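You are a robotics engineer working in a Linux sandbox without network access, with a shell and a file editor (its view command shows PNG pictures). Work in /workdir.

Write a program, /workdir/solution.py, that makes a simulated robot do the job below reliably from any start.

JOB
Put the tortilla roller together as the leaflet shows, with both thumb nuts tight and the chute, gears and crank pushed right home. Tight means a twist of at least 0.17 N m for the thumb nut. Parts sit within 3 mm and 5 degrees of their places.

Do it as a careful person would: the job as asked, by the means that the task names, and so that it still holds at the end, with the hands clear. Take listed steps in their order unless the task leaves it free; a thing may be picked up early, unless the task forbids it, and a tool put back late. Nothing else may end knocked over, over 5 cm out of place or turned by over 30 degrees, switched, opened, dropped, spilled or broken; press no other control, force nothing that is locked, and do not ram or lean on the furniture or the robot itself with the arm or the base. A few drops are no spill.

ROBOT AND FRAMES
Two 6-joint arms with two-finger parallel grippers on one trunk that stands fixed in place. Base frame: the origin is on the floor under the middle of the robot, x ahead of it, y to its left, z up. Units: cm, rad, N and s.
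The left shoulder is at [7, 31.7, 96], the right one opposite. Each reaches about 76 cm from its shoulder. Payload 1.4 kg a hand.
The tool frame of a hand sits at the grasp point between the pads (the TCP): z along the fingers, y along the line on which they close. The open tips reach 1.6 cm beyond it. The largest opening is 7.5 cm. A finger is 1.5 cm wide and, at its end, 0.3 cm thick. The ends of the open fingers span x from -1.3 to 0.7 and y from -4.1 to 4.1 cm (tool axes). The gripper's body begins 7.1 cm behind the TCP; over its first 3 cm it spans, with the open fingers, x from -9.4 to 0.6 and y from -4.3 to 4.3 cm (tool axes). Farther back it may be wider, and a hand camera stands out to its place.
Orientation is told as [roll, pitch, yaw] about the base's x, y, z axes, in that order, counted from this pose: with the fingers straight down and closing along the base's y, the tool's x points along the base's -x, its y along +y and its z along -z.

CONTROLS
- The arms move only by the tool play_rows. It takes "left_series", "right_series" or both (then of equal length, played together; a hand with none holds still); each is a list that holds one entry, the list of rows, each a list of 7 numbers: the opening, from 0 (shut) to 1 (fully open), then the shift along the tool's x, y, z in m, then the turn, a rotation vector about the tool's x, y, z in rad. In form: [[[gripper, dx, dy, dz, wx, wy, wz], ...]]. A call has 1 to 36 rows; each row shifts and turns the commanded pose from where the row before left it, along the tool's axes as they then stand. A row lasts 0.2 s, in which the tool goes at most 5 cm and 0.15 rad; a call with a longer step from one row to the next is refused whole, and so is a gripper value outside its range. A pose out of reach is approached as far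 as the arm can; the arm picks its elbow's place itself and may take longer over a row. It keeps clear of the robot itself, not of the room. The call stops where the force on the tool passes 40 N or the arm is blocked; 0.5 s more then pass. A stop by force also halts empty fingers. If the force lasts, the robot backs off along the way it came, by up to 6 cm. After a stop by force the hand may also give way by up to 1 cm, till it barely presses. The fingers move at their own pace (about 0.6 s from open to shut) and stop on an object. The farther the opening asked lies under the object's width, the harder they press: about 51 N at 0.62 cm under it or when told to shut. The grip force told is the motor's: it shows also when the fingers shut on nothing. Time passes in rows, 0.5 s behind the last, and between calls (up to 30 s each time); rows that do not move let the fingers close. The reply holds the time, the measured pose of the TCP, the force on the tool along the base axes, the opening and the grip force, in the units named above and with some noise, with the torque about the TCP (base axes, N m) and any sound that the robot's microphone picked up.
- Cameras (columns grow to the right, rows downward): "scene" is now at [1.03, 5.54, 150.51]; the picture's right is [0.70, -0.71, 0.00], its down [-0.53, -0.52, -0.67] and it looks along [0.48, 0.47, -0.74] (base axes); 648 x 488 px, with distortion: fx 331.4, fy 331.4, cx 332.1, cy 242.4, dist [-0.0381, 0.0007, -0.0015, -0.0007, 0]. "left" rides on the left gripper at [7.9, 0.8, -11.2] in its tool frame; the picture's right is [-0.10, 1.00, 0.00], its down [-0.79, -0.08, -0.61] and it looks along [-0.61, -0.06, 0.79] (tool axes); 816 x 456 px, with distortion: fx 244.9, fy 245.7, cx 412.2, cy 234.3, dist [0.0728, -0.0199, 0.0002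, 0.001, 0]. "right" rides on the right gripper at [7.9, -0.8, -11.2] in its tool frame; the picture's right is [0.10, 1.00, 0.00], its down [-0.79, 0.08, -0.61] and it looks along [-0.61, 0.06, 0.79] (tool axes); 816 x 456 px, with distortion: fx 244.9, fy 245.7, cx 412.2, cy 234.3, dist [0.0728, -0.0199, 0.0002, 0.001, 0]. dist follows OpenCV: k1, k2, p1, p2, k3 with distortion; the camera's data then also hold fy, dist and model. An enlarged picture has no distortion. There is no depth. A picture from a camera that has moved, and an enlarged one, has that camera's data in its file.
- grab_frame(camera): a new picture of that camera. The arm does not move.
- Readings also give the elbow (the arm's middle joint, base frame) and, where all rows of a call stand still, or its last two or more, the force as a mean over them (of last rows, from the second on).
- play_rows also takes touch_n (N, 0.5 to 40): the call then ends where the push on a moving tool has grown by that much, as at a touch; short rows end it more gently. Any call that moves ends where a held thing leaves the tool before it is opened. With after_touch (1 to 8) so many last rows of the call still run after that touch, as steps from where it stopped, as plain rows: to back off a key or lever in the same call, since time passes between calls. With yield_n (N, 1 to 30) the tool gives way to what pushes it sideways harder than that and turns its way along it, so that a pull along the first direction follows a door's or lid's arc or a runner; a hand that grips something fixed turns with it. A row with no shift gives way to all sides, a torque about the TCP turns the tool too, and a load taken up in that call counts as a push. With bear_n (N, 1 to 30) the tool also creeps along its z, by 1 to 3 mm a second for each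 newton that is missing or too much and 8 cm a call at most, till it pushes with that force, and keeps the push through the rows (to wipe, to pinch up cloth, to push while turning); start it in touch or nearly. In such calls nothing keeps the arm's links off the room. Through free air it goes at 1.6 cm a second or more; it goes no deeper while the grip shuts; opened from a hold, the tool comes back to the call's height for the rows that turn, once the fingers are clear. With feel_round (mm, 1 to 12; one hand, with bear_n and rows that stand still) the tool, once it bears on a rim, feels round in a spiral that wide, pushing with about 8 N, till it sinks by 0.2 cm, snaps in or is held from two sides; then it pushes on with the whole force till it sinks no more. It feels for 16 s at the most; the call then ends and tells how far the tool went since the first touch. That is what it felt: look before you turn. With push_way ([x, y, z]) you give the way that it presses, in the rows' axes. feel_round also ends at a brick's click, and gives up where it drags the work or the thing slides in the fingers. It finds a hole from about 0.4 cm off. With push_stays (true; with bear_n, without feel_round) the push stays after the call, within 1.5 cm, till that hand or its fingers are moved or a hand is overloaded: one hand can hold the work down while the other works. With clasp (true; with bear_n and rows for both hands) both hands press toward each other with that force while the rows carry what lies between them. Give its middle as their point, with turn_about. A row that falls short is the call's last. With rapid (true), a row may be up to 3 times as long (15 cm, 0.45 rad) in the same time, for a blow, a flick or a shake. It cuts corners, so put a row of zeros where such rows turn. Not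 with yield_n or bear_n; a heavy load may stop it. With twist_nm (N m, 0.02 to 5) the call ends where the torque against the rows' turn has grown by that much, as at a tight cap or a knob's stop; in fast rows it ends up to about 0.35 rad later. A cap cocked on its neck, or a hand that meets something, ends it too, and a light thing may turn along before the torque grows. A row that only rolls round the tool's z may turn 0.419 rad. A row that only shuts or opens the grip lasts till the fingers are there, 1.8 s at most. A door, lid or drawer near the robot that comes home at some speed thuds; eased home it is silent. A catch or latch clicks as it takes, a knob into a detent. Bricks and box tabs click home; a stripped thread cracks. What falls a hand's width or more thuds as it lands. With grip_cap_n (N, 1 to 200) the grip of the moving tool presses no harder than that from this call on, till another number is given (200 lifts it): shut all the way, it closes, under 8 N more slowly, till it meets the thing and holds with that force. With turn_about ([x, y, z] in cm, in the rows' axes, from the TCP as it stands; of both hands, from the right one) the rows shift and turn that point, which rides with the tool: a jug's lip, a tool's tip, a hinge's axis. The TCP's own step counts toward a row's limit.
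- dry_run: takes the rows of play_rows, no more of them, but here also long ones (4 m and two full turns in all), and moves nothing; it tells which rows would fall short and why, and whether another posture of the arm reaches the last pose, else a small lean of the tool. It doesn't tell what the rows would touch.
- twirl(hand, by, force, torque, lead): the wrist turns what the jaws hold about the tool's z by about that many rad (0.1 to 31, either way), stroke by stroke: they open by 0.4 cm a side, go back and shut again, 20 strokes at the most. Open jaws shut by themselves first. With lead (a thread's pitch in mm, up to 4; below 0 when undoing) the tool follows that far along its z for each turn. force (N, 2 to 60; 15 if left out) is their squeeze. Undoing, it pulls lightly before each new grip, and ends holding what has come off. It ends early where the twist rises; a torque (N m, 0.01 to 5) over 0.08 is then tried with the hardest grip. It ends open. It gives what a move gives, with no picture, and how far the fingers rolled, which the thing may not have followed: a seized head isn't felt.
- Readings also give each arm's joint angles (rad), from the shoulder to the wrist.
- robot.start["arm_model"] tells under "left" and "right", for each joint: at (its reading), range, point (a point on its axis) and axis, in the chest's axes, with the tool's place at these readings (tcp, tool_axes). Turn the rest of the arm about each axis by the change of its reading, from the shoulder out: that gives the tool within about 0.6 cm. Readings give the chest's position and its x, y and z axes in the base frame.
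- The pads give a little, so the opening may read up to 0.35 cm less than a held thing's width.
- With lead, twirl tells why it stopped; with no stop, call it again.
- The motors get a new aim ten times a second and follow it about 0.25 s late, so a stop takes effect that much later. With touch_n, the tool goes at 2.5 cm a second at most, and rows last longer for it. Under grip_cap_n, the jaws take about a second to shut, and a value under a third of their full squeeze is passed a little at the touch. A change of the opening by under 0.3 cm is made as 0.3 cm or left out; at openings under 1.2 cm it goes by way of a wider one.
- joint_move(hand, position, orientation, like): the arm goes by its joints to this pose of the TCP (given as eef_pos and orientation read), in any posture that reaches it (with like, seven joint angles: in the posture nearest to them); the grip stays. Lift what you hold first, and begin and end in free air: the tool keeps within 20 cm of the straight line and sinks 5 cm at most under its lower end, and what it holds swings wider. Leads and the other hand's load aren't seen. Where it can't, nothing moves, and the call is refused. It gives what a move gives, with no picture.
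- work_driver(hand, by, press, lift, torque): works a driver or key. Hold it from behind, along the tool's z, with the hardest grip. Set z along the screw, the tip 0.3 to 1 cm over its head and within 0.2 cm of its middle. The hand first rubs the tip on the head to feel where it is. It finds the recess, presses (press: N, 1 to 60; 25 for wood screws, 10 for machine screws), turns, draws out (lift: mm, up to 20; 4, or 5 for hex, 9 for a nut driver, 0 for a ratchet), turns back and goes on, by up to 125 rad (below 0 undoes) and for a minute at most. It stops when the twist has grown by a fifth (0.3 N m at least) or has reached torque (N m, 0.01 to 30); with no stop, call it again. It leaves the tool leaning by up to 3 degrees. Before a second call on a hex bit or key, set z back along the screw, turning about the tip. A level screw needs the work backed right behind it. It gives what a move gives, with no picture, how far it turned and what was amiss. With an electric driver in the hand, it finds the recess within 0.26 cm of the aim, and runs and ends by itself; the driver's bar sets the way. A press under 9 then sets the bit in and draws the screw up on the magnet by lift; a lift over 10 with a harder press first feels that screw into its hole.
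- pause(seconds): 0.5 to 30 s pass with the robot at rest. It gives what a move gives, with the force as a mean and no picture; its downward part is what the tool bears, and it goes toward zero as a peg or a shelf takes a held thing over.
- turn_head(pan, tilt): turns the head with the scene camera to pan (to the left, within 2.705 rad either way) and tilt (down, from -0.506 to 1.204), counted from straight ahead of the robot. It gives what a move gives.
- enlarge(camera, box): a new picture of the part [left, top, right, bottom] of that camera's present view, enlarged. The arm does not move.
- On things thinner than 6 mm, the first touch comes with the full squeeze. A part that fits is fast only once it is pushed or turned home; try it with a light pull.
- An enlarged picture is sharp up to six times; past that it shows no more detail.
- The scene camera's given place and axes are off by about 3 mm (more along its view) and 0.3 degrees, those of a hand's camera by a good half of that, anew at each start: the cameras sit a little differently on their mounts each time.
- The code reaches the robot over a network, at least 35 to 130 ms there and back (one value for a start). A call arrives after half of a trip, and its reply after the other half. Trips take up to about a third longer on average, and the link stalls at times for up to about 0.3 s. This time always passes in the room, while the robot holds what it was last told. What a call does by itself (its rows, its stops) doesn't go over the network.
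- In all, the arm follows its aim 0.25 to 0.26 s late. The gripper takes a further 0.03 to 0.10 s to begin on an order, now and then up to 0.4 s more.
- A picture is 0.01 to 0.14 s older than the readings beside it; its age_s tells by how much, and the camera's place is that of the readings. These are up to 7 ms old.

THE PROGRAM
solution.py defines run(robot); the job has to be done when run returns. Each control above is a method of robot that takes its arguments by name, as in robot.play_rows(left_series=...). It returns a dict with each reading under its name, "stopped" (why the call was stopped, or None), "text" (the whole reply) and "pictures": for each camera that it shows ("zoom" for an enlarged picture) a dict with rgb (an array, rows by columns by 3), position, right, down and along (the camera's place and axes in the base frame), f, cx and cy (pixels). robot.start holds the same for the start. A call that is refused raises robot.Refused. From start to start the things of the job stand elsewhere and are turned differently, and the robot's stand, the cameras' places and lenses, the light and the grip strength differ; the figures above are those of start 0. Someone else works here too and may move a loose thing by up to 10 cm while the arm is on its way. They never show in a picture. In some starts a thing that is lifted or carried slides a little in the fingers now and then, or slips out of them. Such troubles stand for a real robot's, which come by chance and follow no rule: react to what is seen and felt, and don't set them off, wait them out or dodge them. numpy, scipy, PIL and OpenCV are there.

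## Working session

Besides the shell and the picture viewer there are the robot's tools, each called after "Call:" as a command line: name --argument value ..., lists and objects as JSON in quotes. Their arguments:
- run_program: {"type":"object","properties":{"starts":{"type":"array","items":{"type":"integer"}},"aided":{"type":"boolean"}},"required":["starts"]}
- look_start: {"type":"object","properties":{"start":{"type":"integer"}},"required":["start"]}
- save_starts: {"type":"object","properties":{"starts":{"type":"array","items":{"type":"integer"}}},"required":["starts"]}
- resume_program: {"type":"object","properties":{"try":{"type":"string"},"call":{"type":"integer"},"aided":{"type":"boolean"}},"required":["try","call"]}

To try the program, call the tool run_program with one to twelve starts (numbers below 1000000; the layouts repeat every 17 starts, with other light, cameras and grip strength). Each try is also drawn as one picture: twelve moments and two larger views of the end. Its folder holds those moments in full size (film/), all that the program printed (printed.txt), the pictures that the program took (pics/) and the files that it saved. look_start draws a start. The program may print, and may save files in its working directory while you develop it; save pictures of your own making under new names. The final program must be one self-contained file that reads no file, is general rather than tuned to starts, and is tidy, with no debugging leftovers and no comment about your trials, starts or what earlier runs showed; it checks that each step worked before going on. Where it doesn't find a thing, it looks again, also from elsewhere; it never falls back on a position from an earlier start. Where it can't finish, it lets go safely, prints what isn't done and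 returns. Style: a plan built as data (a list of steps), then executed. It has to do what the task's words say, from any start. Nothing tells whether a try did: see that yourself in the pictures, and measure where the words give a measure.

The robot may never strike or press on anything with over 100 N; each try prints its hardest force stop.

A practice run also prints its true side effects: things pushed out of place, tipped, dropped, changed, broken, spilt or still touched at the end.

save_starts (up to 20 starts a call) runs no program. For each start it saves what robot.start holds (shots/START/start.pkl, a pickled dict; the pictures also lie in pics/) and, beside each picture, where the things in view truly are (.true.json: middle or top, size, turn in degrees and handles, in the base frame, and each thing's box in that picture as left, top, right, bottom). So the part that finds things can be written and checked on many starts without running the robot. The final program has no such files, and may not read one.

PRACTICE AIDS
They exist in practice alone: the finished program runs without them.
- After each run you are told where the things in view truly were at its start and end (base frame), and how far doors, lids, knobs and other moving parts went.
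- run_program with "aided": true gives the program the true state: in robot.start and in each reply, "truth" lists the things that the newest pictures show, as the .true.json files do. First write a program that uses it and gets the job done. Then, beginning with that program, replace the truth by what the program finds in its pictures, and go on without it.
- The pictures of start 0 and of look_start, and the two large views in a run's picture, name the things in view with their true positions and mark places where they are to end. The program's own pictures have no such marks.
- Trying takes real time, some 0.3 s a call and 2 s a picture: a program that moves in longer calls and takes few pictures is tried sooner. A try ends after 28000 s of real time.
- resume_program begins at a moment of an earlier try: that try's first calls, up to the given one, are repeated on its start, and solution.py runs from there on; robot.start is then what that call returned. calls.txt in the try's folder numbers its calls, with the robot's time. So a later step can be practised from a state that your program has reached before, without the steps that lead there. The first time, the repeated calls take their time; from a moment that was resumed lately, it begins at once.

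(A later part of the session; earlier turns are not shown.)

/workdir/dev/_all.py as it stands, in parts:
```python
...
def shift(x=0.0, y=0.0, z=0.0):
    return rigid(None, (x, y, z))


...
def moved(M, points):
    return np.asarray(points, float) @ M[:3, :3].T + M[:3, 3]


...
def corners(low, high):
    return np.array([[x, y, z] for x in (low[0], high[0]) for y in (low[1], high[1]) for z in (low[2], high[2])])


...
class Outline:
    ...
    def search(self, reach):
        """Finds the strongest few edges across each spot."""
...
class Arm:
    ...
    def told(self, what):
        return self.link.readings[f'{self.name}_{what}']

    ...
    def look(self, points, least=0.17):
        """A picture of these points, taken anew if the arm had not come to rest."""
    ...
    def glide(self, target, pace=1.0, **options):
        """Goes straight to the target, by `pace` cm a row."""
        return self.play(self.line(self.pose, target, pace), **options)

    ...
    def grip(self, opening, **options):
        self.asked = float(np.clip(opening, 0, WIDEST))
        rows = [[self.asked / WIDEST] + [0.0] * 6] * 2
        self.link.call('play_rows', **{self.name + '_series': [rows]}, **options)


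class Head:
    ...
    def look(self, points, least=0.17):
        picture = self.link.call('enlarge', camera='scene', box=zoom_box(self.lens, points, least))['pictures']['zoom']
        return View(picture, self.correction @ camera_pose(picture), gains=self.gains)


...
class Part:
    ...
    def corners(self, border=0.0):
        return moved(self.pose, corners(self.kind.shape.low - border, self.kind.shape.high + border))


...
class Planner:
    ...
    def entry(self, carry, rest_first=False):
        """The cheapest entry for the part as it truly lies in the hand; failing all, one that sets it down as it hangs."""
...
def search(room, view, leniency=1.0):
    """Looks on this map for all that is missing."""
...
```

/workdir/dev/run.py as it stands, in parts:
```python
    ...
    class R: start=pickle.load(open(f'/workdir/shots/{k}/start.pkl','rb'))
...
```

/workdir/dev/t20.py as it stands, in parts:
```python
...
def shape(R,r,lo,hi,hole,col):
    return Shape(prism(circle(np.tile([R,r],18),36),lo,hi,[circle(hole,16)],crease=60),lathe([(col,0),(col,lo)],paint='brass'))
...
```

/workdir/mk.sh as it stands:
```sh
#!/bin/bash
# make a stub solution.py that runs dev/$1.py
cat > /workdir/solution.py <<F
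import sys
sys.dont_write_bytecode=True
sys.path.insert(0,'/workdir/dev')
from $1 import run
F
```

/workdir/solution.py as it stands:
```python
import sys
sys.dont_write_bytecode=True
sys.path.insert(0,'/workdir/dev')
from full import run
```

```bash
cd /workdir; sed -n 327,385p runs/055_start49/log.txt | cut -c1-230; cat src/g_plan.py
```

```text
== lay the forming roller in the front slots (call 175, t=333, real 530)
 hold forming roller left cost=4.4 w=4.0 p=[-31.8  -5.5   3.8] z=[-0.02  0.09 -1.  ] y=[-0.07  0.99  0.09]
   call176 left {} p=[49.25, 39.6, 81.69] f=[-4.1, -1.4, 0.0] tq=[0.0, 0.0, 0.05] o=6.98 g=0.0  
   fit#154 forming m=0.75 w=0.59 n=490 d=[-0.29  0.28  0.07] [-0.1 -3.1 -0.6] 0.1s
   ends 0.03
   ends 0.27
 hold forming roller left cost=5.3 w=4.0 p=[-32.1  -5.8   3.9] z=[-0.02  0.14 -0.99] y=[-0.06  0.99  0.14]
   call178 left {} p=[48.84, 40.04, 79.84] f=[4.6, 0.1, -1.0] tq=[0.01, 0.0, -0.02] o=5.19 g=0.2  
   fit#155 forming m=0.72 w=0.56 n=513 d=[0.05 0.09 0.03] [-0.7  4.3  0.1] 0.1s
   call180 left {'touch_n': 20} p=[49.0, 40.39, 77.95] f=[0.2, 0.2, 1.2] tq=[0.02, 0.04, 0.0] o=5.19 g=0.0  
   call181 left {} p=[49.12, 40.21, 77.77] f=[-2.9, -0.2, 0.7] tq=[-0.01, 0.03, -0.01] o=5.19 g=0.1  
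   call182 left {} p=[49.15, 40.19, 77.75] f=[-0.7, 0.5, 1.4] tq=[-0.03, 0.02, 0.03] o=3.9 g=51.0  
  grip 3.9
   call183 left {} p=[48.82, 39.96, 79.02] f=[3.4, 0.4, -5.4] tq=[0.08, 0.0, 0.01] o=3.9 g=50.6  
   fit#156 forming m=0.65 w=0.51 n=511 d=[ 0.01 -0.21  0.02] [-0.6  1.7 -0.1] 0.1s
 entry final=True cost=1.8 p=[-0.4 -2.4 11.6] z=[-0.01  0.37 -0.93] y=[-0.    0.93  0.37]
   call185 left {} p=[51.93, 8.38, 88.45] f=[-3.7, 0.9, -2.8] tq=[0.04, 0.05, 0.0] o=3.9 g=50.9  
   fit#157 frame m=0.82 w=0.81 n=488 d=[-0.    0.05  0.14] [-0.2  0.1 -0.1] 0.2s
   fit#158 frame m=0.83 w=0.81 n=485 d=[-0.    0.05  0.14] [-0.2  0.1 -0.1] 0.1s
   fit#159 forming m=0.66 w=0.53 n=492 d=[-0.   -0.02  0.01] [ 0.1  1.6 -0.1] 0.1s
   fit#160 forming m=0.66 w=0.55 n=482 d=[-0.   -0.02 -0.01] [ 0.1  3.  -0.1] 0.1s
   fit#161 forming m=0.83 w=0.73 n=53 d=[-0.01 -0.11 -0.  ] [ 0.  -0.   0.1] 0.0s
  at [-0.03 -2.39 13.33] [16.4  0.2 -0.1] True
   call189 left {} p=[52.06, 8.13, 88.88] f=[-3.9, 2.9, -4.2] tq=[-0.02, -0.02, 0.01] o=3.9 g=51.2  
   fit#162 frame m=0.82 w=0.80 n=476 d=[0.   0.01 0.05] [ 0.  -0.1 -0.1] 0.1s
   fit#163 frame m=0.82 w=0.80 n=476 d=[0.   0.01 0.05] [ 0.  -0.1 -0.1] 0.1s
   fit#164 forming m=0.71 w=0.55 n=523 d=[ 0.   -0.01  0.  ] [0.2 0.6 0.1] 0.1s
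   fit#165 forming m=0.71 w=0.53 n=509 d=[ 0.   -0.01 -0.01] [0.1 1.1 0. ] 0.1s
   fit#166 forming m=0.83 w=0.73 n=55 d=[-0.   -0.11  0.01] [-0.   0.   0.1] 0.0s
  at [ 0.02 -2.12 13.74] [18.6  0.3 -0. ] True
   call193 left {} p=[51.95, 8.11, 87.28] f=[1.5, -1.5, -3.2] tq=[0.02, 0.01, 0.0] o=3.9 g=51.1  
   call194 left {} p=[52.12, 8.3, 87.39] f=[-2.1, 1.7, -3.4] tq=[0.0, 0.01, 0.0] o=3.9 g=51.3  
   call195 left {'touch_n': 10} p=[52.18, 8.39, 85.66] f=[-1.4, 0.7, -4.2] tq=[0.01, 0.06, 0.02] o=3.9 g=51.0  
  led [-0.12 -2.1  10.56] [19.6  0.1 -0. ] f=[-1.4  0.7 -4.2]
   fit#167 frame m=0.83 w=0.81 n=484 d=[-0.02  0.06  0.04] [-0.1  0.1  0. ] 0.1s
   fit#168 frame m=0.83 w=0.81 n=483 d=[-0.02  0.06  0.04] [-0.1  0.1  0. ] 0.1s
   fit#169 forming m=0.72 w=0.54 n=437 d=[-0.   -0.05  0.04] [-0.4  0.3 -0.2] 0.0s
   fit#170 forming m=0.73 w=0.55 n=460 d=[ 0.01 -0.06  0.01] [-0.3  0.5 -0.1] 0.1s
   fit#171 forming m=0.84 w=0.75 n=48 d=[-0.   -0.05  0.  ] [-0.  0. -0.] 0.0s
  at [-0.   -2.07 10.54] [19.1 -0.2 -0.1] True
  let go [-0.   -2.07 10.54] [19.1 -0.2 -0.1]
   call199 left {} p=[52.21, 8.32, 85.72] f=[0.6, -1.1, -3.3] tq=[0.31, 0.63, 0.17] o=4.69 g=0.0  
   call200 left {} p=[52.07, 8.08, 85.77] f=[0.5, 2.3, -4.9] tq=[0.33, 0.66, 0.22] o=4.67 g=0.1 stopped in row 8 (left hand): the force on the tool passed its limit a 
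   call201 left {} p=[52.05, 8.05, 85.9] f=[4.5, 2.0, -10.5] tq=[0.23, 0.45, 0.19] o=4.67 g=0.1 stopped in row 4 (left hand): the force on the tool passed its limit a 
Setback at "lay the forming roller in the front slots": the left arm was stopped: stopped in row 4 (left hand): the force on the tool passed its limit at 40 N (the readings are from after the stop); the commanded pose is now the m
== lay the forming roller in the front slots AFTER SETBACK (call 201, t=366, real 581)
   call202 left {} p=[52.03, 8.02, 85.94] f=[6.1, 1.9, -7.7] tq=[0.39, 0.74, 0.38] o=4.66 g=0.3 stopped in row 3 (left hand): the force on the tool passed its limit a 
Setback at "lay the forming roller in the front slots": the left arm was stopped: stopped in row 3 (left hand): the force on the tool passed its limit at 40 N (the readings are from after the stop); the commanded pose is now the m
== lay the forming roller in the front slots AFTER SETBACK (call 202, t=367, real 582)
   call203 left {} p=[52.02, 8.05, 85.92] f=[5.9, 1.1, -7.1] tq=[0.38, 0.84, 0.29] o=4.65 g=0.0 stopped in row 3 (left hand): the force on the tool passed its limit a 
Setback at "lay the forming roller in the front slots": the left arm was stopped: stopped in row 3 (left hand): the force on the tool passed its limit at 40 N (the readings are from after the stop); the commanded pose is now the m
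== lay the forming roller in the front slots AFTER SETBACK (call 203, t=369, real 583)
   call204 left {} p=[52.01, 8.06, 85.91] f=[6.1, 1.1, -7.5] tq=[0.51, 0.93, 0.35] o=4.65 g=0.1 stopped in row 3 (left hand): the force on the tool passed its limit a 
Setback at "lay the forming roller in the front slots": the left arm was stopped: stopped in row 3 (left hand): the force on the tool passed its limit at 40 N (the readings are from after the stop); the commanded pose is now the m
== end (call 204, t=370, real 585)
   call205 left {} p=[52.02, 8.05, 85.95] f=[4.1, 1.5, -6.7] tq=[0.55, 1.0, 0.33] o=4.65 g=0.0 stopped in row 3 (left hand): the force on the tool passed its limit a 
Traceback (most recent call last):
  File "/workdir/dev/full.py", line 77, in run
    snapshot(room,'end'); free_the_hands(room)


# ---------------------------------------------------------------- choosing an arm and a hold

HOVER, REACH_IN, LET_GO = 4.0, 1.2, 0.7
DETOUR = 7
DOWNWARD = np.diag([-1.0, 1, -1])
RESTING_SPOTS = [(x, y) for x in range(-40, 41, 2) for y in range(-21, 8, 2)]
OFF_THE_TABLE = [box((-60, -60, 0), (60, -24.6, 12)), box((47, -60, 0), (90, 60, 12))]


class Entry:
    """A way to put a part in or down: its poses from where it hovers to where it is let go, and its price.
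    A way to put it down also tells the pose in which it comes to rest."""

    def __init__(self, poses, cost=0.0, rest=None):
        self.poses, self.cost, self.rest = np.array(poses), cost, rest


# An arm's grip on a part, told for the turn `same` that leaves the part as it is, and the side (tool axes) from which
# the hand comes. A hold that is too skewed to carry the part comes with the poses through which to drag it.
Hold = collections.namedtuple('Hold', 'cost arm same grip width side drag', defaults=[-Z, None])


def strain(arm, tools):
    """Joint angles for tool poses (moments last), and a price that rises near the joints' limits."""
    angles = angles_for(arm.side, tools)
    slack = arm.slack(angles).min(-1)
    return angles, np.where((slack > 0.05) & (tools[..., -1, 2, 2] < 0.1), 0.12 / np.maximum(slack, 0.05), np.inf)


def squeeze(gaps):
    return np.where(gaps > 0.04, 0.25 / (np.maximum(gaps, 0) + 0.12), np.inf)


def approach(tools, sides=-Z):
    stages = np.stack([tools, tools, tools, shift(z=1.5) @ tools], -3)
    stages[..., :3, 3] += np.array([0, 1.5, HOVER, 0])[:, None] * (tools[..., :3, :3] @ sides[..., None])[..., None, :, 0]
    return stages


def pick_gaps(room, arm, part, pose, angles, widths, margin=0.35):
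    """How closely the hand passes all things on these approaches to the part at this pose."""
    floor = box((-15, -15, -2), (15, 15, 0), shift(*pose[:2, 3], moved(pose, part.kind.skin)[:, 2].min()))
    obstacles = room.obstacles(None, [part], placed(part.kind.solids, pose) + [floor])
    return clearance(arm, angles[:, :3], widths[:, None] + REACH_IN, obstacles, margin=margin).min(1) if len(angles) else np.zeros(0)


def squirming(kind, tools, widths):
    """The price of pinching a roller's drum askew, from which it rolls out of the fingers."""
    return 30 * tools[..., 2, 1] ** 2 * (widths > 3) * (kind in ROLLERS)


def pick_costs(room, arm, part, pose, roughly=False):
    """The price of each of the kind's grips (columns) on the part at this pose, for each of its like turns (rows)."""
    kind = part.kind
    tools = (pose @ kind.alike)[:, None] @ kind.grips
    angles, costs = strain(arm, tools[:, :, None] if roughly else approach(tools))
    if not roughly:
        reached = np.isfinite(costs)
        costs[reached] += squeeze(pick_gaps(room, arm, part, pose, angles[reached], np.broadcast_to(kind.widths, costs.shape)[reached]))
    return costs + kind.costs + squirming(kind, tools, kind.widths)


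def entry_costs(room, arm, part, entry, turns, grips_, widths, roughly=False, grace=0.0):
    """The price of the entry for each grip (columns), with the part turned in each of these ways (rows)."""
    tools = np.moveaxis((entry.poses[:, None] @ turns)[:, :, None] @ grips_, 0, 2)
    leaving = tools[:, :, -1:] @ np.array([shift(z=z) for z in (0, -1.5, -3)])
    angles, costs = strain(arm, np.concatenate([tools, leaving], 2))
    openings = np.broadcast_to(widths[:, None] + LET_GO * (np.arange(angles.shape[2]) >= len(entry.poses)), angles.shape[:3])
    if np.isfinite(costs).any() and not roughly:
        obstacles = room.obstacles(None, [part])
        for moments, weight in ((slice(-3, -2), 1), (slice(None), 0.5)):
            left = np.isfinite(costs)
            if left.any():
                costs[left] += weight * squeeze(clearance(arm, angles[left][:, moments], openings[left][:, moments], obstacles).min(1) + grace)
    return costs + entry.cost


class Planner:
    """Finds the cheapest way to bring a part to one of its entries: at once, or by way of a free place on the table."""

    def __init__(self, room, part, entries=(), keep_free=()):
        self.room, self.part, self.kind, self.entries, self.keep_free = room, part, part.kind, entries, keep_free
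        self.endings = {}

    def ending(self, arm):
        """What the cheapest entry costs with each grip."""
        if arm not in self.endings:
            kind, costs = self.kind, np.full(len(self.kind.grips), np.inf)
            for entry in self.entries:
                costs = np.minimum(costs, entry_costs(self.room, arm, self.part, entry, kind.alike, kind.grips, kind.widths).min(0))
            self.endings[arm] = costs
        return self.endings[arm]

    def onward(self, pose, roughly):
        """What it costs to bring the part in from this pose; failing that, to lift and turn it; failing that, to drag it on."""
        goals = np.array([entry.poses[-1] for entry in self.entries] or [pose])[:, None] @ self.kind.alike
        further = 2 * DETOUR + 2 * np.linalg.norm((goals - pose)[..., :3, :3], axis=(2, 3)).min()
        lifted = min((pick_costs(self.room, arm, self.part, pose, roughly) + np.minimum(self.ending(arm), further)).min()
                     for arm in self.room.hands)
        return min(lifted, 5 * DETOUR + 0.5 * min(norm(pose[:2, 3] - (6, 30 * arm.side)) for arm in self.room.hands))

    def gaps(self, poses, flattened_to=np.inf, every=2):
        """How far the part stays from the table's edges and from all that stands on it, at these poses."""
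        points = self.kind.skin[::every] @ np.swapaxes(poses[..., :3, :3], -1, -2) + poses[..., None, :3, 3]
        points[..., 2] = TABLE + np.clip(points[..., 2] - TABLE, 0.9, flattened_to)
        more = [*self.keep_free, *placed(OFF_THE_TABLE, self.room.frame)]
        return self.room.obstacles(None, [self.part], more).distance(points, 2.0).min(-1)

    def stances(self):
        """Ways to set the part down: as it is let go, as it then rests, and the price. Parts that can roll cost more,
        and a toppled bar is let go at a lean from which it falls upright."""
        kind, rests, toppled = self.kind, self.kind.rests, bool(self.part.pose[2, 2] < 0.7)
        level_ = {GEAR: [(rests[-1], 0)] + [(rests[0] @ spin, 4) for spin in spins(X, 28)[:6:2]],
                  CRANK: [(rest, 0) for rest in rests[:2]],
                  NUT: [(rests[0], 0)] + [(rests[-1], 3)] * toppled}.get(kind, [(rests[0], 0)])
        leans = [(Y, 21), (Y, 26), (X, 55), (X, 70)] if kind is BAR and toppled else []
        return ([(rest, rest, price) for rest, price in level_]
                + [(kind.grounded(turn(axis, angle * DEG)), shift(y=-4 * axis[0]) @ rests[0], 0.05 * angle) for axis, angle in leans])

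    def resting_places(self, stances):
        """Entries that set the part down somewhere free; it costs more to cover a thing."""
        places = np.array([self.room.frame @ shift(*spot) @ M for spot in RESTING_SPOTS for M in spins(Z, 12)])
        poses, rests, prices = zip(*((places @ pose, places @ rest, np.full(len(places), price)) for pose, rest, price in stances))
        poses, rests, prices = map(np.concatenate, (poses, rests, prices))
        some = np.random.default_rng(0).permutation(len(poses))[:12000]
        some = some[self.gaps(poses[some], every=len(self.kind.skin) // 25 + 1) > 0.7][:1200]
        poses, rests, prices = poses[some], rests[some], prices[some]
        gaps = np.minimum(np.minimum(self.gaps(poses), self.gaps(rests)), self.gaps(shift(z=4) @ poses))
        prices = prices + 2 / np.maximum(gaps, 0.1) - 1 + 3 * (self.gaps(poses, 0.9) < 0)
        return [Entry([shift(z=3) @ poses[k], poses[k]], prices[k], rests[k]) for k in np.flatnonzero(gaps > 0.7)[:700]]

    def drags(self):
        """Entries that move the part a little way, barely lifted."""
        pose, lift, steps = self.part.pose, shift(z=0.4), np.arange(-12, 13, 2)
        drop = TABLE - moved(pose, self.kind.skin)[:, 2].min()
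        ends = np.array([shift(x, y, drop) @ turn(Z, yaw * DEG, self.part.centre) @ pose for x in steps for y in steps for yaw in range(-30, 31, 15)])
        ends = ends[self.gaps(ends) > 0.7]
        ways = np.array([[lift @ between(pose, shift(z=max(-drop, 0)) @ end, share) for share in np.linspace(0, 1, 7)] + [end] for end in ends])
        ways = ways[self.gaps(ways[:, :-1]).min(1) > min(0.5, self.gaps(lift @ pose) - 0.1)] if len(ways) else ways
        return [Entry(way, 0.1 * norm(gap(pose, way[-1]) * [1, 1, 1, 10, 10, 10]), way[-1]) for way in ways]

    def best_detour(self, arm, entries, turns, grips_, widths, costs):
        """The cheapest of these entries for grips with these prices, counting what follows: (price, entry, turn, grip)."""
        rough = [(entry_costs(self.room, arm, self.part, entry, turns, grips_, widths, True) + costs).min() for entry in entries]
        rough = [price + self.onward(entry.rest, True) if np.isfinite(price) else price for price, entry in zip(rough, entries)]
        best = (np.inf, None, None, None)
        for k in np.argsort(rough)[:400]:
            if rough[k] + 2.5 >= best[0]:
                break
            prices = entry_costs(self.room, arm, self.part, entries[k], turns, grips_, widths) + costs
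            if np.isfinite(prices.min()) and (price := prices.min() + self.onward(entries[k].rest, False)) < best[0]:
                best = (price, entries[k], *np.unravel_index(prices.argmin(), prices.shape))
        return best

    def dislike(self, tools, near):
        """A price for tool poses that are turned otherwise than `near`, or are like holds that have failed."""
        prices = 0 if near is None else 8 * np.linalg.norm((tools - near)[..., :3, :3], axis=(-2, -1))
        return prices + sum(4 * np.exp(-np.linalg.norm((tools - poor) * [1.5, 1.5, 1.5, 0.3], axis=(-2, -1))) for poor in self.room.poor_holds)

    def skewed_grips(self, arm, near, margin):
        """Searches round the usual grips for pinches that fit where those don't: their tool poses, widths, sides and prices."""
        kind, chance, tip = self.kind, np.random.default_rng(0), 1.1
        seeds = ((self.part.pose @ kind.alike)[:, None] @ kind.grips).reshape(-1, 4, 4)
        which, skews = chance.integers(len(seeds), size=30000), chance.normal(size=(30000, 4)) * (0.35, 0.35, 0.35, 0.6)
        for spread in (0.2, 0.15, 0.1, 0.1, 0.05, 0.05, 0.03, 0.02, 0.02, 0.01):
            usual, tools = seeds[which], seeds[which]
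            tools[:, :3, :3] = Rotation.from_rotvec(skews[:, :3]).as_matrix() @ usual[:, :3, :3]
            tools[:, :3, 3] += tip * (usual - tools)[:, :3, 2]
            skew = np.arccos(np.clip((usual[:, :3, 1] * tools[:, :3, 1]).sum(1), 0.5, 1))
            widths = (kind.widths[which % len(kind.grips)] + tip * np.sin(skew)) / np.cos(skew)
            sides = np.outer(np.sin(skews[:, 3]), X) - np.outer(np.cos(skews[:, 3]), Z)
            angles, prices = strain(arm, approach(tools, sides))
            prices += skews[:, 3] ** 2 + 4 * skew ** 2 + 12 * (tools - usual)[:, 2, 1] ** 2 + squirming(kind, tools, widths) + self.dislike(tools, near)
            prices[(skew > 0.85) | (widths + REACH_IN > WIDEST)] = np.inf
            reached = np.isfinite(prices)
            gaps = pick_gaps(self.room, arm, self.part, self.part.pose, angles[reached], widths[reached], margin)
            prices[reached] += np.where(gaps > 0.04, 2 * squeeze(gaps), 100 - 20 * gaps)
            order = np.argsort(prices)
            best = order[np.sort(np.unique(which[order], return_index=True)[1])][:40]
            skews = (skews[best, None] + chance.normal(size=(len(best), 60, 4)) * spread * (np.arange(60) > 0)[:, None]).reshape(-1, 4)
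            which = np.repeat(which[best], 60)
        best = best[prices[best] < 100]
        return tools[best], widths[best], sides[best], prices[best]

    def hold(self, arms, near=None):
        """The cheapest hold on the lying part, or None; with `near`, one that is turned much like this tool pose."""
        kind, pose, picks, holds = self.kind, self.part.pose, {}, []
        if self.entries and not any(np.isfinite(self.ending(arm)).any() for arm in self.room.hands):
            raise Trouble(f'no hand can put the {kind.name} in its place')
        for arm in arms:
            picks[arm] = pick_costs(self.room, arm, self.part, pose) + self.dislike((pose @ kind.alike)[:, None] @ kind.grips, near)
            costs = picks[arm] + self.ending(arm)
            same, which = np.unravel_index(costs.argmin(), costs.shape)
            holds.append(Hold(costs.min(), arm, kind.alike[same], kind.grips[which], kind.widths[which]))
        for arm, costs in picks.items():
            if costs.min() + DETOUR + 4 < min(hold.cost for hold in holds):
                some = np.argsort(costs, axis=None)[:min(np.isfinite(costs).sum(), 60)]
                same, which = np.unravel_index(some, costs.shape)
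                price, _, _, k = self.best_detour(arm, self.resting_places(self.stances()), kind.alike,
                                                  kind.alike[same] @ kind.grips[which], kind.widths[which], costs.flat[some])
                if k is not None:
                    holds.append(Hold(price + DETOUR, arm, kind.alike[same[k]], kind.grips[which[k]], kind.widths[which[k]]))
        for margin in (0.35, 0, -0.3):
            for arm in arms if np.isinf(min(hold.cost for hold in holds)) else ():
                tools, widths, sides, costs = self.skewed_grips(arm, near, margin)
                if len(tools):
                    grips_ = inverse(pose) @ tools
                    price, entry, _, k = self.best_detour(arm, self.drags(), np.eye(4)[None], grips_, widths, costs)
                    holds.append(Hold(price + DETOUR, arm, np.eye(4), grips_[k], widths[k], sides[k], entry.poses) if entry else
                                 Hold(costs[0] + 20 * DETOUR, arm, np.eye(4), grips_[0], widths[0], sides[0]))
        return min((hold for hold in holds if np.isfinite(hold.cost)), key=lambda hold: hold.cost, default=None)

    def entry(self, carry, rest_first=False):
        """The cheapest entry for the part as it truly lies in the hand; failing all, one that sets it down as it hangs."""
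        grip, width, turns = inverse(carry.held)[None], np.array([carry.width]), self.kind.alike
        price, entry, same = np.inf, None, None
        if not rest_first:
            prices = np.array([entry_costs(self.room, carry.arm, self.part, one, turns, grip, width, grace=0.1)[:, 0] for one in self.entries])
            k, same = np.unravel_index(prices.argmin(), prices.shape)
            price, entry = prices.min(), self.entries[k]
        hanging = [(self.kind.grounded(rigid(carry.pose[:3, :3], np.zeros(3))), self.kind.rests[0], 0)]
        for stances, dear in ((self.stances(), DETOUR + 4), (hanging, np.inf)):
            if price >= dear:
                detour = self.best_detour(carry.arm, self.resting_places(stances), turns, grip, width, 0)
                if detour[0] + DETOUR < price:
                    price, entry, same = detour[:3]
        if np.isinf(price):
            raise Trouble(f'the {self.kind.name} can be brought nowhere with this grip')
        return Entry(entry.poses @ turns[same], entry.cost, None if entry.rest is None else entry.rest @ turns[same])


def viewpoints(room, arm, target, distances, gap_wanted):
    """Joint angles from which the hand's camera sees the target just past the fingers, and where the camera then is."""
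    bearing = np.arctan2(target[1] - 30 * arm.side, target[0] - 6)
    turns = np.array([(bearing + swing, -lean, roll) for swing in np.arange(-3, 4) * 0.4 for lean in np.arange(0, 1.5, 0.2)
                      for roll in np.arange(-4, 5) * 0.4])
    axes = Rotation.from_euler('ZYZ', turns).as_matrix() @ DOWNWARD
    tools = np.tile(np.eye(4), (len(distances), len(axes), 1, 1))
    tools[..., :3, :3] = axes
    for k, distance in enumerate(distances):
        tools[k, :, :3, 3] = target - axes @ (arm.mount[:3, 3] + distance * np.array([-0.33, 0, 0.944]))
    angles = angles_for(arm.side, tools.reshape(-1, 4, 4))
    angles = angles[arm.slack(angles) > 0.15]
    angles = angles[clearance(arm, angles, WIDEST, room.obstacles(arm), far=gap_wanted + 1) > gap_wanted] if len(angles) else angles
    return angles, (links(arm.side, angles)[-1] @ arm.mount)[:, :3, 3]
```

View /workdir/runs/055_start49/film/11_371s.png

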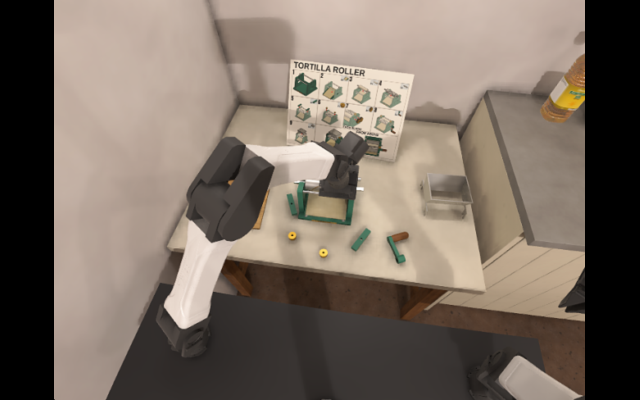

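```bash
cd /workdir; cat dev/run.py | head -120; cat > dev/t_wedge.py <<'E'
arm=room.arms[0] if room.arms[0].name=='left' else room.arms[1]
def st(tag): P(tag,R(arm.pose),arm.opening,arm.told('gripper_force'),arm.force,arm.told('wrist_torque'))
def shot(tag):
    v=arm.look(moved(arm.pose,corners((-3,-4,-2),(1,4,3)))); cv2.imwrite(f'{tag}.png',v.rgb[...,::-1])
st('start'); shot('a')
arm.grip(0); st('shut'); shot('b')
P(arm.glide(shift(z=1.5)@arm.pose,0.4)); st('up'); shot('c')
P(arm.glide(shift(z=1.5)@arm.pose,0.4)); st('up'); shot('d')
E
echo '{"setbacks":3,"verb":1,"cap":2600,"test":"t_wedge.py"}' > dev/opt.json; ./mk.sh full
```

```text
"""dev harness: the real sources + logging"""
from lib import *
import lib, os, traceback
LOG=[]; N=[0]
_fit=Fit.__init__
def fit_logged(self,shape,guess,views,doubt,*a,**k):
    t=time.process_time(); _fit(self,shape,guess,views,doubt,*a,**k); t=time.process_time()-t
    if k.get('most',700)<300: return
    name=next((x.name.split()[0] for x in vars(lib).values() if isinstance(x,Kind) and x.shape is shape),'frame' if shape is FRAME else 'other')
    tw=doubt@self.state; N[0]+=1
    print(f'   fit#{N[0]} {name} m={self.match:.2f} w={self.weakest:.2f} n={self.count} d={tw[:3].round(2)} {(tw[3:]/DEG).round(1)} {t:.1f}s')
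    os.makedirs('fits',exist_ok=True); cv2.imwrite(f'fits/{N[0]:03d}.jpg',draw(views[0],[(shape,self.pose)],txt=f'{N[0]} {name} {self.match:.2f}',most=900))
Fit.__init__=fit_logged
_learn=Arm.learn
def learn_logged(self,pose,spread,pivot):
    LOG.append(dict(arm=self.name,reading=self.reading,pose=pose,spread=spread,pivot=pivot,before=self.pose,opening=self.opening,t=self.link.readings['time'])); _learn(self,pose,spread,pivot)
Arm.learn=learn_logged
TIMES=[]; SPENT=collections.Counter(); _call=Link.call; VERB=[0]; CALLS=[0]
def call_logged(self,control,**a):
    t=time.time(); t0=self.readings['time']; r=_call(self,control,**a); CALLS[0]+=1; SPENT[control]+=time.time()-t; SPENT['n_'+control]+=1; TIMES.append((control,time.time()-t,self.readings['time']-t0,list(r.get('pictures',{})),list(a)))
    if control not in('enlarge','grab_frame') and (VERB[0] or r['stopped']):
        h='right' if 'right_series' in a or a.get('hand')=='right' else 'left'
        print(f"   call{CALLS[0]} {h} {({k:v for k,v in a.items() if 'series' not in k and k!='push_way'})} p={r[h+'_eef_pos']} f={r[h+'_wrist_force']} tq={r[h+'_wrist_torque']} o={r[h+'_opening']} g={r[h+'_gripper_force']} {(r['stopped'] or '')[:(70 if 'feel_round' not in a else 400)]}",'')
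    odd=[l for l in r['text'].split('\n') if not l.startswith(('time','left joints','right joints','left_','right_','chest','head','stopped')) and 'so far' not in l] if control not in('enlarge','grab_frame','turn_head') else []
    if odd: print('   NOTE',CALLS[0],odd)
    return r
Link.call=call_logged
KINDS={'tortilla chute':CHUTE,'plain roller':PLAIN,'forming roller':FORMING,'bearing bar':BAR,'roller gear':GEAR,'roller crank':CRANK,'dough hopper':HOPPER,'thumb nut':NUT}
def true_pose(t):
    k=KINDS[t['name']]; R=turn(Z,t['yaw']*DEG)@turn(X,(90 if k is CRANK else -t['tilt'])*DEG)
    return shift(*t['centre'])@R@shift(*-k.middle)
def rel(room,M):
    A=inverse(room.frame)@M; return f'{A[:3,3].round(2)} {(turn_of(A)/DEG).round(1)}'
def snap(room,name='state'):
    """so that resume_program can go on from here"""
    link=room.link; robot=link.robot; link.robot=None; pickle.dump(room,open(f'{name}.pkl','wb')); link.robot=robot; print(f'== snap {name} after call {CALLS[0]}')
def unsnap(robot,run,name):
    room=pickle.load(open(glob.glob(f'/workdir/runs/{int(run):03d}_*/{name}.pkl')[0],'rb')); room.link.robot=robot; room.link.readings.update(robot.start)
    for a in room.arms: a.ways=getattr(a,'ways',np.zeros(6))
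    for p in room.parts: p.kind=next(k for k in KINDS.values() if k.name==p.kind.name)
    return room
def photo(room,pts,name,least=.17):
    lens=View(room.link.call('grab_frame',camera='scene')['pictures']['scene'])
    p=room.link.call('enlarge',camera='scene',box=zoom_box(lens,pts,least))['pictures']['zoom']; cv2.imwrite(name+'.png',p['rgb'][:,:,::-1]); return View(p)
def guarded(f):
    def run(robot):
        try: f(robot)
        except Exception: traceback.print_exc(file=sys.stdout)
        pickle.dump(LOG,open('learn.pkl','wb'))
    return run
import core0,json
def setup(robot,k=1,F=(54.87,7.56,-89.9)):
    room=Room(Link(robot)); room.frame=shift(*F[:2],74)@turn(Z,F[2]*DEG)
    room.parts=[Part(KINDS[t['name']],true_pose(t)) for t in json.load(open(f'/workdir/shots/{k}/pics/000_scene.true.json'))['things'] if t['name'] in KINDS]
    room.home={a.name:angles_for(a.side,core0.tool([24,30*a.side,101])) for a in room.arms}
    for a in room.arms: travel(room,a,room.home[a.name])
    room.head.face(room.frame[:3,3])
    v=room.scene(moved(room.frame,corners((-10,-10,0),(10,10,14)))); f=Fit(FRAME,room.frame,[v],leeway(room.frame,.4,.006)); room.head.correct(room.frame@inverse(f.pose))
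    for a in room.arms:
        print(calibrate(room,a),a.errors[:14]); travel(room,a,room.home[a.name])
    snap(room,'cal'); return room
def chooser(room,part,entries):
    def choose(arms,near):
        def costs(a):
            c=pick_costs(room,a,part,part.pose)
            if near is not None: c+=8*np.linalg.norm((part.pose@part.kind.grips)[:,:3,:3]-near[:3,:3],axis=(1,2))
            return c
        t=time.process_time(); h=cheapest(best_hold(room,a,part,costs(a),entries) for a in arms)
        T=inverse(room.frame)@h.entry.poses[-1]@h.grip; print(f'hold {h.arm.name} cost={h.cost:.2f} z={T[:3,2].round(2)} y={T[:3,1].round(2)} p={T[:3,3].round(2)} pickz={(part.pose@h.grip)[:3,2].round(2)} {h.entry.notes} {time.process_time()-t:.1f}s'); return h
    return choose
def truth(room,name,near=None):
    """true middle (base frame) of a thing in the newest pictures"""
    ts=[t for t in room.link.readings.get('truth',[]) if t['name']==name]
    return [(t['centre'],t['yaw'],t['tilt']) for t in ts]
def layout(k):
    """an offline room with the true places of layout k"""
    class R: start=pickle.load(open(f'/workdir/shots/{k}/start.pkl','rb'))
    room=Room(Link(R)); room.frame=pickle.load(open('/workdir/dev/frames.pkl','rb'))[k].copy(); room.frame[2,3]=74
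    things={}
    for f in glob.glob(f'/workdir/shots/{k}/pics/*.true.json'):
        for t in json.load(open(f))['things']: things[t['name'],tuple(t['centre'])]=t
    room.things=list(things.values()); order=list(KINDS)
    room.parts=[Part(KINDS[t['name']],true_pose(t)) for t in sorted((t for t in room.things if t['name'] in KINDS),key=lambda t:order.index(t['name']))]
    for a in room.arms:
        room.link.readings[a.name+'_eef_pos']=[24,30*a.side,108]; room.link.readings[a.name+'_orientation']=[0,0,0]
    return room
def resight(room,a): 
    return sight(room,a)
def survey_data(k):
    room,v,tr=pickle.load(open(glob.glob(f'/workdir/runs/02[23]_start{k}/log.pkl')[0],'rb'))
    w=View({'rgb':v.rgb,'f':v.focal[0],'cx':v.centre[0],'cy':v.centre[1]},v.pose); w.balls=v.balls
    room.truth=layout(k); return room,w
def surveyed(k):
    """offline room with the parts at their true places, plus the board and leaflet as found"""
    f=f'/workdir/dev/cache/{k}.pkl'; os.makedirs('/workdir/dev/cache',exist_ok=True); room=layout(k)
    if not os.path.exists(f):
        r,v=survey_data(k); room.parts,keep=[],room.parts; room.frame,F=r.frame,room.frame
        L=sightings(room,v,LEAFLET,LEAFLET.rests)[0][1].pose; B=sightings(room,v,BOARD,BOARD.rests)[0][1].pose; room.parts=keep; room.frame=F
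        if k==0: B=shift(15.1,55.9,74)@turn(Z,-50*DEG)
        pickle.dump((L,B),open(f,'wb'))
    room.leaflet.pose,room.board.pose=pickle.load(open(f,'rb')); room.parts+=[room.leaflet,room.board]
    for p in room.parts:
        if p.kind is GEAR and p.pose[2,3]<75: p.pose=p.pose@turn(Y,np.pi/2)
        if p.kind in(PLAIN,FORMING): p.pose=shift(*p.pose[:3,3])@turn(Z,heading(p.pose))
    return room
```

Call:
resume_program --try "055_start49" --call 201

```text
start 49: the program ran to its end; ended at 377 s after 10 calls; force stops 2, the hardest at 40 N; side effects: tr former is still touched; picture: runs/056_start49/film.png
truly, at the start (base frame, cm): tortilla chute middle [54.1, -13.3, 76.9], turned 88.0 degrees; plain roller middle [67.2, 27.8, 76.0], turned 85.0 degrees; forming roller middle [49.2, 39.5, 76.8], turned -86.0 degrees; bearing bar middle [49.4, 19.3, 75.0], turned 115.0 degrees; bearing bar middle [41.6, 1.8, 75.0], turned 13.0 degrees; roller gear middle [41.6, 42.7, 76.8], turned -86.0 degrees; roller gear middle [42.0, 35.8, 76.8], turned -86.0 degrees; roller crank middle [39.5, -16.4, 75.1], turned -65.0 degrees; dough hopper middle [58.8, -29.8, 77.9], turned -87.0 degrees; thumb nut middle [38.4, 16.8, 74.8], turned 139.0 degrees; thumb nut middle [34.2, 6.6, 74.8], turned -12.0 degrees; drying board middle [49.0, 39.7, 74.7], turned -86.0 degrees
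truly, at the end (base frame, cm): tortilla chute middle [53.4, 7.8, 78.1], turned -90.0 degrees; plain roller middle [56.6, 8.4, 83.5], turned -90.0 degrees; forming roller middle [19.6, 39.0, 100.2], turned 35.0 degrees; bearing bar middle [49.4, 19.3, 75.0], turned 115.0 degrees; bearing bar middle [40.0, -4.0, 75.0], turned 60.0 degrees; roller gear middle [41.6, 42.7, 76.8], turned -86.0 degrees; roller gear middle [42.0, 35.8, 76.8], turned -86.0 degrees; roller crank middle [39.5, -16.4, 75.1], turned -65.0 degrees; dough hopper middle [58.8, -29.8, 77.9], turned -87.0 degrees; thumb nut middle [38.4, 16.8, 74.8], turned 139.0 degrees; thumb nut middle [34.2, 6.6, 74.8], turned -12.0 degrees; drying board middle [49.0, 39.7, 74.7], turned -86.0 degrees
time 366.1 /workdir/runs/055_start49/snap_366.1.pkl
resumed from /workdir/runs/055_start49/snap_366.1.pkl
== end (call 208, t=371, real 253)
undone 14
```

```bash
cd /workdir; cut -c1-220 runs/056_start49/log.txt; python -c "
import cv2,numpy as np
d='runs/056_start49/'
I=[cv2.imread(d+t+'.png') for t in 'abcd']
I=[cv2.resize(i,(640,int(640*i.shape[0]/i.shape[1]))) for i in I]
cv2.imwrite('pics/v.png',np.vstack([np.hstack(I[:2]),np.hstack(I[2:])]))"
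```

```text
start [-0.13 -2.65 11.73] [  1.1 174.   41. ] 4.67 0.1 [  3.6   2.3 -11.3] [0.22, 0.46, 0.14]
   call203 left {} p=[51.63, 8.05, 85.93] f=[-0.1, 1.9, -5.6] tq=[-0.04, -0.01, -0.06] o=3.88 g=50.5  
  grip 3.88
shut [-0.15 -3.04 11.78] [  1.1 174.4  39.6] 3.88 50.5 [-0.1  1.9 -5.6] [-0.04, -0.01, -0.06]
   call205 left {} p=[51.51, 8.09, 87.3] f=[-4.5, 2.7, -4.1] tq=[0.0, -0.06, -0.03] o=3.88 g=50.9  
None
up [-0.2  -3.14 13.15] [  1.2 174.8  39.1] 3.88 50.9 [-4.5  2.7 -4.1] [0.0, -0.06, -0.03]
   call207 left {} p=[51.26, 8.14, 88.78] f=[0.2, 0.1, -4.4] tq=[0.05, 0.02, 0.0] o=3.88 g=51.1  
None
up [-0.27 -3.37 14.63] [  1.2 174.7  38.8] 3.88 51.1 [ 0.2  0.1 -4.4] [0.05, 0.02, 0.0]
== end (call 208, t=371, real 253)
   call209 left {} p=[18.75, 38.7, 101.8] f=[0.8, 0.7, -3.0] tq=[0.01, 0.05, -0.07] o=3.88 g=51.0  
{'enlarge': 5, 'n_enlarge': 5, 'play_rows': 9, 'n_play_rows': 4, 'grab_frame': 1, 'n_grab_frame': 1} cpu 1
```

View /workdir/pics/v.png

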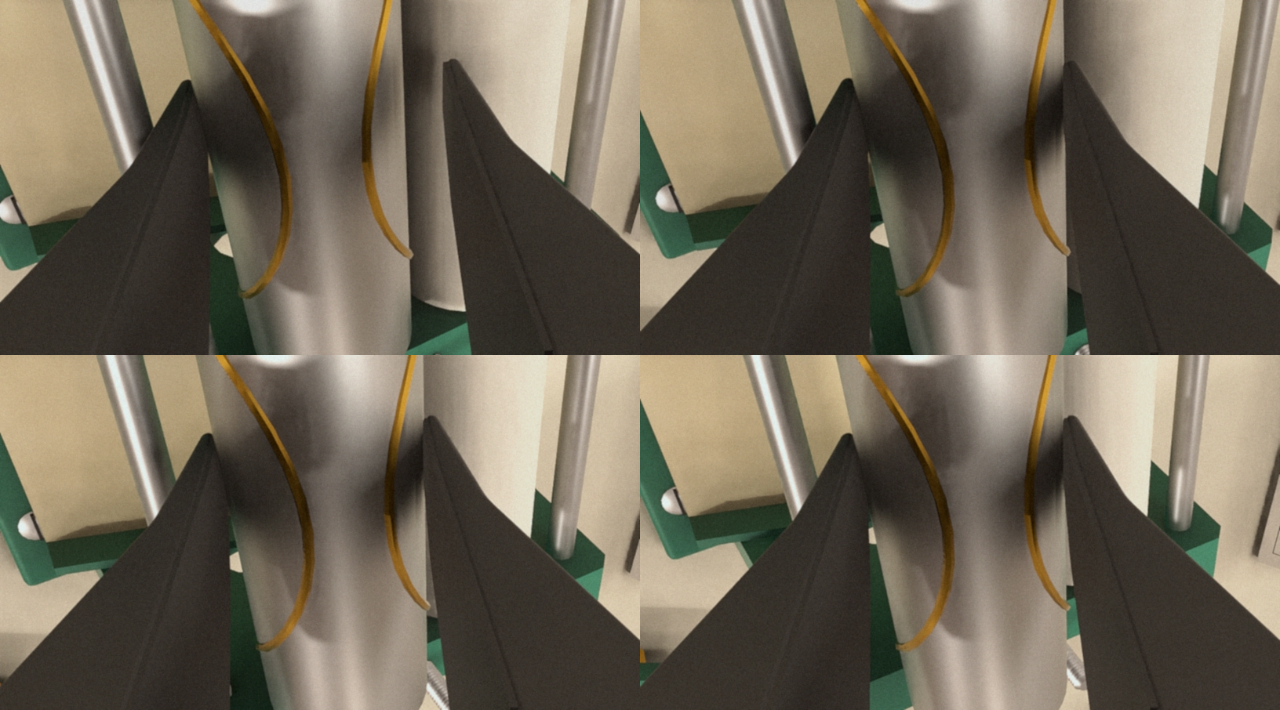

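```bash
cd /workdir; python - <<'E'
import glob,re
for f in sorted(glob.glob('runs/05[0-5]_*/log.txt')):
    L=open(f).read().split('\n'); step=''
    for i,l in enumerate(L):
        if l.startswith('=='): step=l
        if l.startswith(' entry'): entry=l
        if l.startswith('  let go') and 'forming roller in' in step and 'final=True' in entry:
            c=[x for x in L[i+1:i+4] if 'call' in x][:2]
            print(f[5:16],entry[18:].split('y=[')[0],l[9:30],*[re.search(r'f=.*o=\S+',x).group(0)+(' STOP' if 'stopped' in x else '') for x in c])
E
```

```text
053_start19 cost=1.8 p=[-0.2 -2.5 11.7] z=[-0.01  0.34 -0.94]  [ 0.06 -2.11 10.6 ] [ f=[1.7, -0.8, -1.2] tq=[-0.04, 0.07, 0.01] o=4.7 f=[1.2, 0.1, -0.5] tq=[-0.01, -0.01, 0.01] o=4.7
053_start24 cost=2.2 p=[-0.4 -2.5 11.8] z=[ 0.34  0.42 -0.84]  [ 0.01 -2.16 11.07] [ f=[-0.4, -0.1, -1.4] tq=[0.01, 0.14, -0.01] o=4.7 f=[1.8, -1.5, 0.5] tq=[-0.03, 0.03, 0.01] o=4.69
053_start28 cost=1.8 p=[-0.1 -2.5 11.7] z=[-0.    0.35 -0.94]  [ 0.04 -2.11 10.67] [ f=[0.8, -1.2, 0.0] tq=[-0.02, 0.05, -0.07] o=4.75 f=[-1.9, 1.7, -0.2] tq=[-0.03, -0.03, -0.01] o=4.75
053_start29 cost=1.3 p=[-0.2 -2.4 11.3] z=[-0.01  0.35 -0.93]  [-0.2  -2.13 10.45] [ f=[-3.7, 1.6, -1.2] tq=[-0.06, 0.02, 0.0] o=4.76 f=[0.3, 0.2, -0.9] tq=[-0.02, -0.03, -0.03] o=4.76
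053_start30 cost=2.2 p=[-0.5 -2.4 11.9] z=[ 0.34  0.28 -0.9 ]  [-0.07 -2.14 11.07] [ f=[-2.3, 0.8, -0.9] tq=[-0.04, -0.02, -0.03] o=4.74 f=[6.3, -3.7, 1.4] tq=[0.0, 0.02, -0.02] o=4.7
053_start31 cost=1.8 p=[-0.2 -2.4 11.6] z=[-0.    0.34 -0.94]  [-0.02 -2.15 10.39] [ f=[-2.7, 0.5, -1.8] tq=[-0.01, -0.01, 0.02] o=4.76 f=[-0.2, -0.1, -0.5] tq=[0.01, 0.01, 0.01] o=4.75
053_start32 cost=1.3 p=[-0.1 -2.4 11.3] z=[-0.    0.35 -0.94]  [ 0.07 -2.1  10.21] [ f=[-1.4, -0.3, -0.1] tq=[-0.04, 0.05, 0.0] o=4.72 f=[2.6, -2.2, 0.1] tq=[-0.07, 0.0, 0.02] o=4.72
053_start33 cost=1.8 p=[-0.  -2.4 11.6] z=[-0.    0.35 -0.94]  [ 0.05 -2.09 10.72] [ f=[-3.6, 1.3, -1.1] tq=[-0.07, 0.0, -0.01] o=4.77 f=[1.1, -1.2, -0.9] tq=[-0.01, 0.03, -0.02] o=4.74
053_start34 cost=1.8 p=[-0.1 -2.4 11.6] z=[ 0.    0.31 -0.95]  [ 0.05 -2.09 10.73] [ f=[0.6, 0.4, -1.0] tq=[-0.03, 0.06, -0.01] o=4.69 f=[-0.5, 1.1, -1.1] tq=[-0.04, -0.01, -0.01] o=4.69
054_start35 cost=1.8 p=[-0.2 -2.4 11.5] z=[-0.    0.34 -0.94]  [-25.26   2.95   8.5  f=[0.2, 0.5, -0.1] tq=[-0.03, 0.01, -0.01] o=4.75 f=[0.0, 0.1, -1.8] tq=[0.0, -0.03, 0.0] o=4.75
054_start35 cost=1.8 p=[-0.2 -2.4 11.7] z=[-0.    0.34 -0.94]  [ 0.05 -2.09 10.7 ] [ f=[-3.0, 1.7, -0.6] tq=[-0.05, 0.02, -0.04] o=4.7 f=[5.9, -3.3, 1.0] tq=[0.01, 0.07, -0.06] o=4.68
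054_start36 cost=1.8 p=[-0.2 -2.4 11.6] z=[-0.01  0.34 -0.94]  [-0.08 -2.11 10.77] [ f=[-1.7, 0.6, -0.7] tq=[-0.07, -0.01, -0.04] o=4.72 f=[3.8, -3.9, -0.3] tq=[-0.04, 0.01, 0.0] o=4.68
054_start37 cost=2.2 p=[-0.3 -2.4 11.8] z=[ 0.17  0.33 -0.93]  [-0.12 -2.08 11.04] [ f=[2.7, -0.7, -1.1] tq=[-0.03, 0.08, -0.01] o=4.71 f=[3.6, -3.0, 0.5] tq=[-0.04, 0.03, -0.05] o=4.67
054_start38 cost=1.8 p=[-0.2 -2.5 11.7] z=[-0.    0.34 -0.94]  [ 0.06 -2.08 10.68] [ f=[1.8, -1.8, -1.2] tq=[0.0, 0.0, -0.05] o=4.72 f=[2.3, -1.7, -0.5] tq=[-0.03, -0.03, -0.04] o=4.68
054_start39 cost=1.8 p=[-0.2 -2.5 11.7] z=[-0.    0.35 -0.94]  [-0.04 -2.09 10.74] [ f=[-0.1, -1.8, -0.6] tq=[-0.02, 0.14, -0.03] o=4.69 f=[-0.8, -0.5, -1.1] tq=[-0.04, -0.03, -0.03] o=4.69
054_start40 cost=1.8 p=[-0.4 -2.4 11.6] z=[ 0.18  0.35 -0.92]  [-0.07 -2.08 10.85] [ f=[-2.2, 1.9, -1.7] tq=[-0.04, 0.0, -0.04] o=4.72 f=[2.1, -1.1, 0.5] tq=[-0.03, 0.01, -0.01] o=4.69
054_start41 cost=2.2 p=[-0.2 -2.4 11.8] z=[ 0.17  0.34 -0.93]  [-0.14 -2.09 10.96] [ f=[-0.5, -0.8, -0.5] tq=[-0.01, -0.01, -0.01] o=4.71 f=[2.6, -2.4, -0.3] tq=[0.0, -0.01, 0.0] o=4.69
054_start46 cost=1.8 p=[-0.1 -2.4 11.5] z=[ 0.    0.35 -0.94]  [ 0.01 -2.13 10.93] [ f=[0.1, -0.5, -1.3] tq=[-0.03, 0.01, 0.0] o=4.77 f=[2.9, -0.6, 0.1] tq=[-0.04, -0.04, -0.02] o=4.74
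054_start51 cost=1.8 p=[-0.  -2.4 11.6] z=[-0.17  0.34 -0.92]  [-0.11 -2.12 10.59] [ f=[-1.6, -0.7, -0.9] tq=[-0.08, -0.04, -0.01] o=4.75 f=[1.1, 0.4, -0.7] tq=[-0.05, 0.0, -0.01] o=4.75
055_start42 cost=1.8 p=[-0.3 -2.4 11.6] z=[-0.03  0.36 -0.93]  [ 0.01 -2.11 10.63] [ f=[2.2, -1.6, 0.7] tq=[-0.02, 0.1, 0.0] o=4.77 f=[-1.1, 1.4, -1.3] tq=[-0.04, -0.03, -0.03] o=4.74
055_start43 cost=1.8 p=[-0.2 -2.4 11.6] z=[-0.    0.36 -0.93]  [-0.01 -2.1  10.74] [ f=[-2.2, 1.6, -1.1] tq=[-0.08, 0.02, -0.08] o=4.77 f=[1.6, -0.4, -0.5] tq=[-0.01, -0.01, -0.03] o=4.74
055_start44 cost=1.8 p=[-0.2 -2.4 11.5] z=[ 0.    0.35 -0.94]  [-0.1  -2.07 10.65] [ f=[0.2, -1.3, -0.3] tq=[-0.05, 0.08, 0.01] o=4.75 f=[4.0, -3.3, -0.5] tq=[-0.01, 0.04, 0.03] o=4.75
055_start45 cost=1.3 p=[-0.2 -2.4 11.3] z=[ 0.    0.35 -0.94]  [-0.01 -2.11 10.51] [ f=[1.3, -0.9, 0.0] tq=[-0.02, 0.02, 0.02] o=4.73 f=[0.6, 0.2, -1.0] tq=[-0.01, 0.0, -0.01] o=4.73
055_start47 cost=2.2 p=[-0.4 -2.5 11.8] z=[ 0.34  0.41 -0.85]  [ 0.05 -2.06 11.06] [ f=[1.1, -1.8, -1.4] tq=[0.02, 0.15, -0.02] o=4.7 f=[4.4, -3.2, -1.0] tq=[-0.02, 0.03, -0.02] o=4.7
055_start48 cost=1.8 p=[-0.2 -2.5 11.7] z=[-0.    0.35 -0.94]  [ 0.05 -2.08 10.61] [ f=[-2.5, 1.3, 0.0] tq=[-0.06, 0.02, 0.0] o=4.7 f=[3.3, -0.8, -0.1] tq=[0.0, 0.06, -0.02] o=4.68
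055_start49 cost=1.8 p=[-0.4 -2.4 11.6] z=[-0.01  0.37 -0.93]  [-0.   -2.07 10.54] [ f=[0.6, -1.1, -3.3] tq=[0.31, 0.63, 0.17] o=4.69 f=[0.5, 2.3, -4.9] tq=[0.33, 0.66, 0.22] o=4.67 STOP
055_start50 cost=1.8 p=[-0.2 -2.5 11.7] z=[-0.    0.35 -0.94]  [ 0.01 -2.07 10.91] [ f=[-2.0, -1.1, -0.9] tq=[-0.02, 0.01, 0.05] o=4.75 f=[-0.2, -0.2, -0.5] tq=[-0.01, -0.02, -0.02] o=4.75
055_start53 cost=1.8 p=[-0.2 -2.5 11.7] z=[-0.    0.35 -0.94]  [ 0.06 -2.08 10.74] [ f=[0.4, -0.8, -0.5] tq=[-0.02, 0.02, 0.0] o=4.74 f=[0.4, -0.6, -1.2] tq=[-0.06, 0.02, 0.02] o=4.73
055_start68 cost=1.8 p=[ 0.  -2.4 11.6] z=[-0.17  0.34 -0.92]  [ 0.03 -2.12 10.72] [ f=[-2.3, -0.1, -0.3] tq=[-0.06, -0.03, -0.03] o=4.75 f=[0.7, 1.2, -0.9] tq=[-0.02, -0.04, -0.02] o=4.75
```

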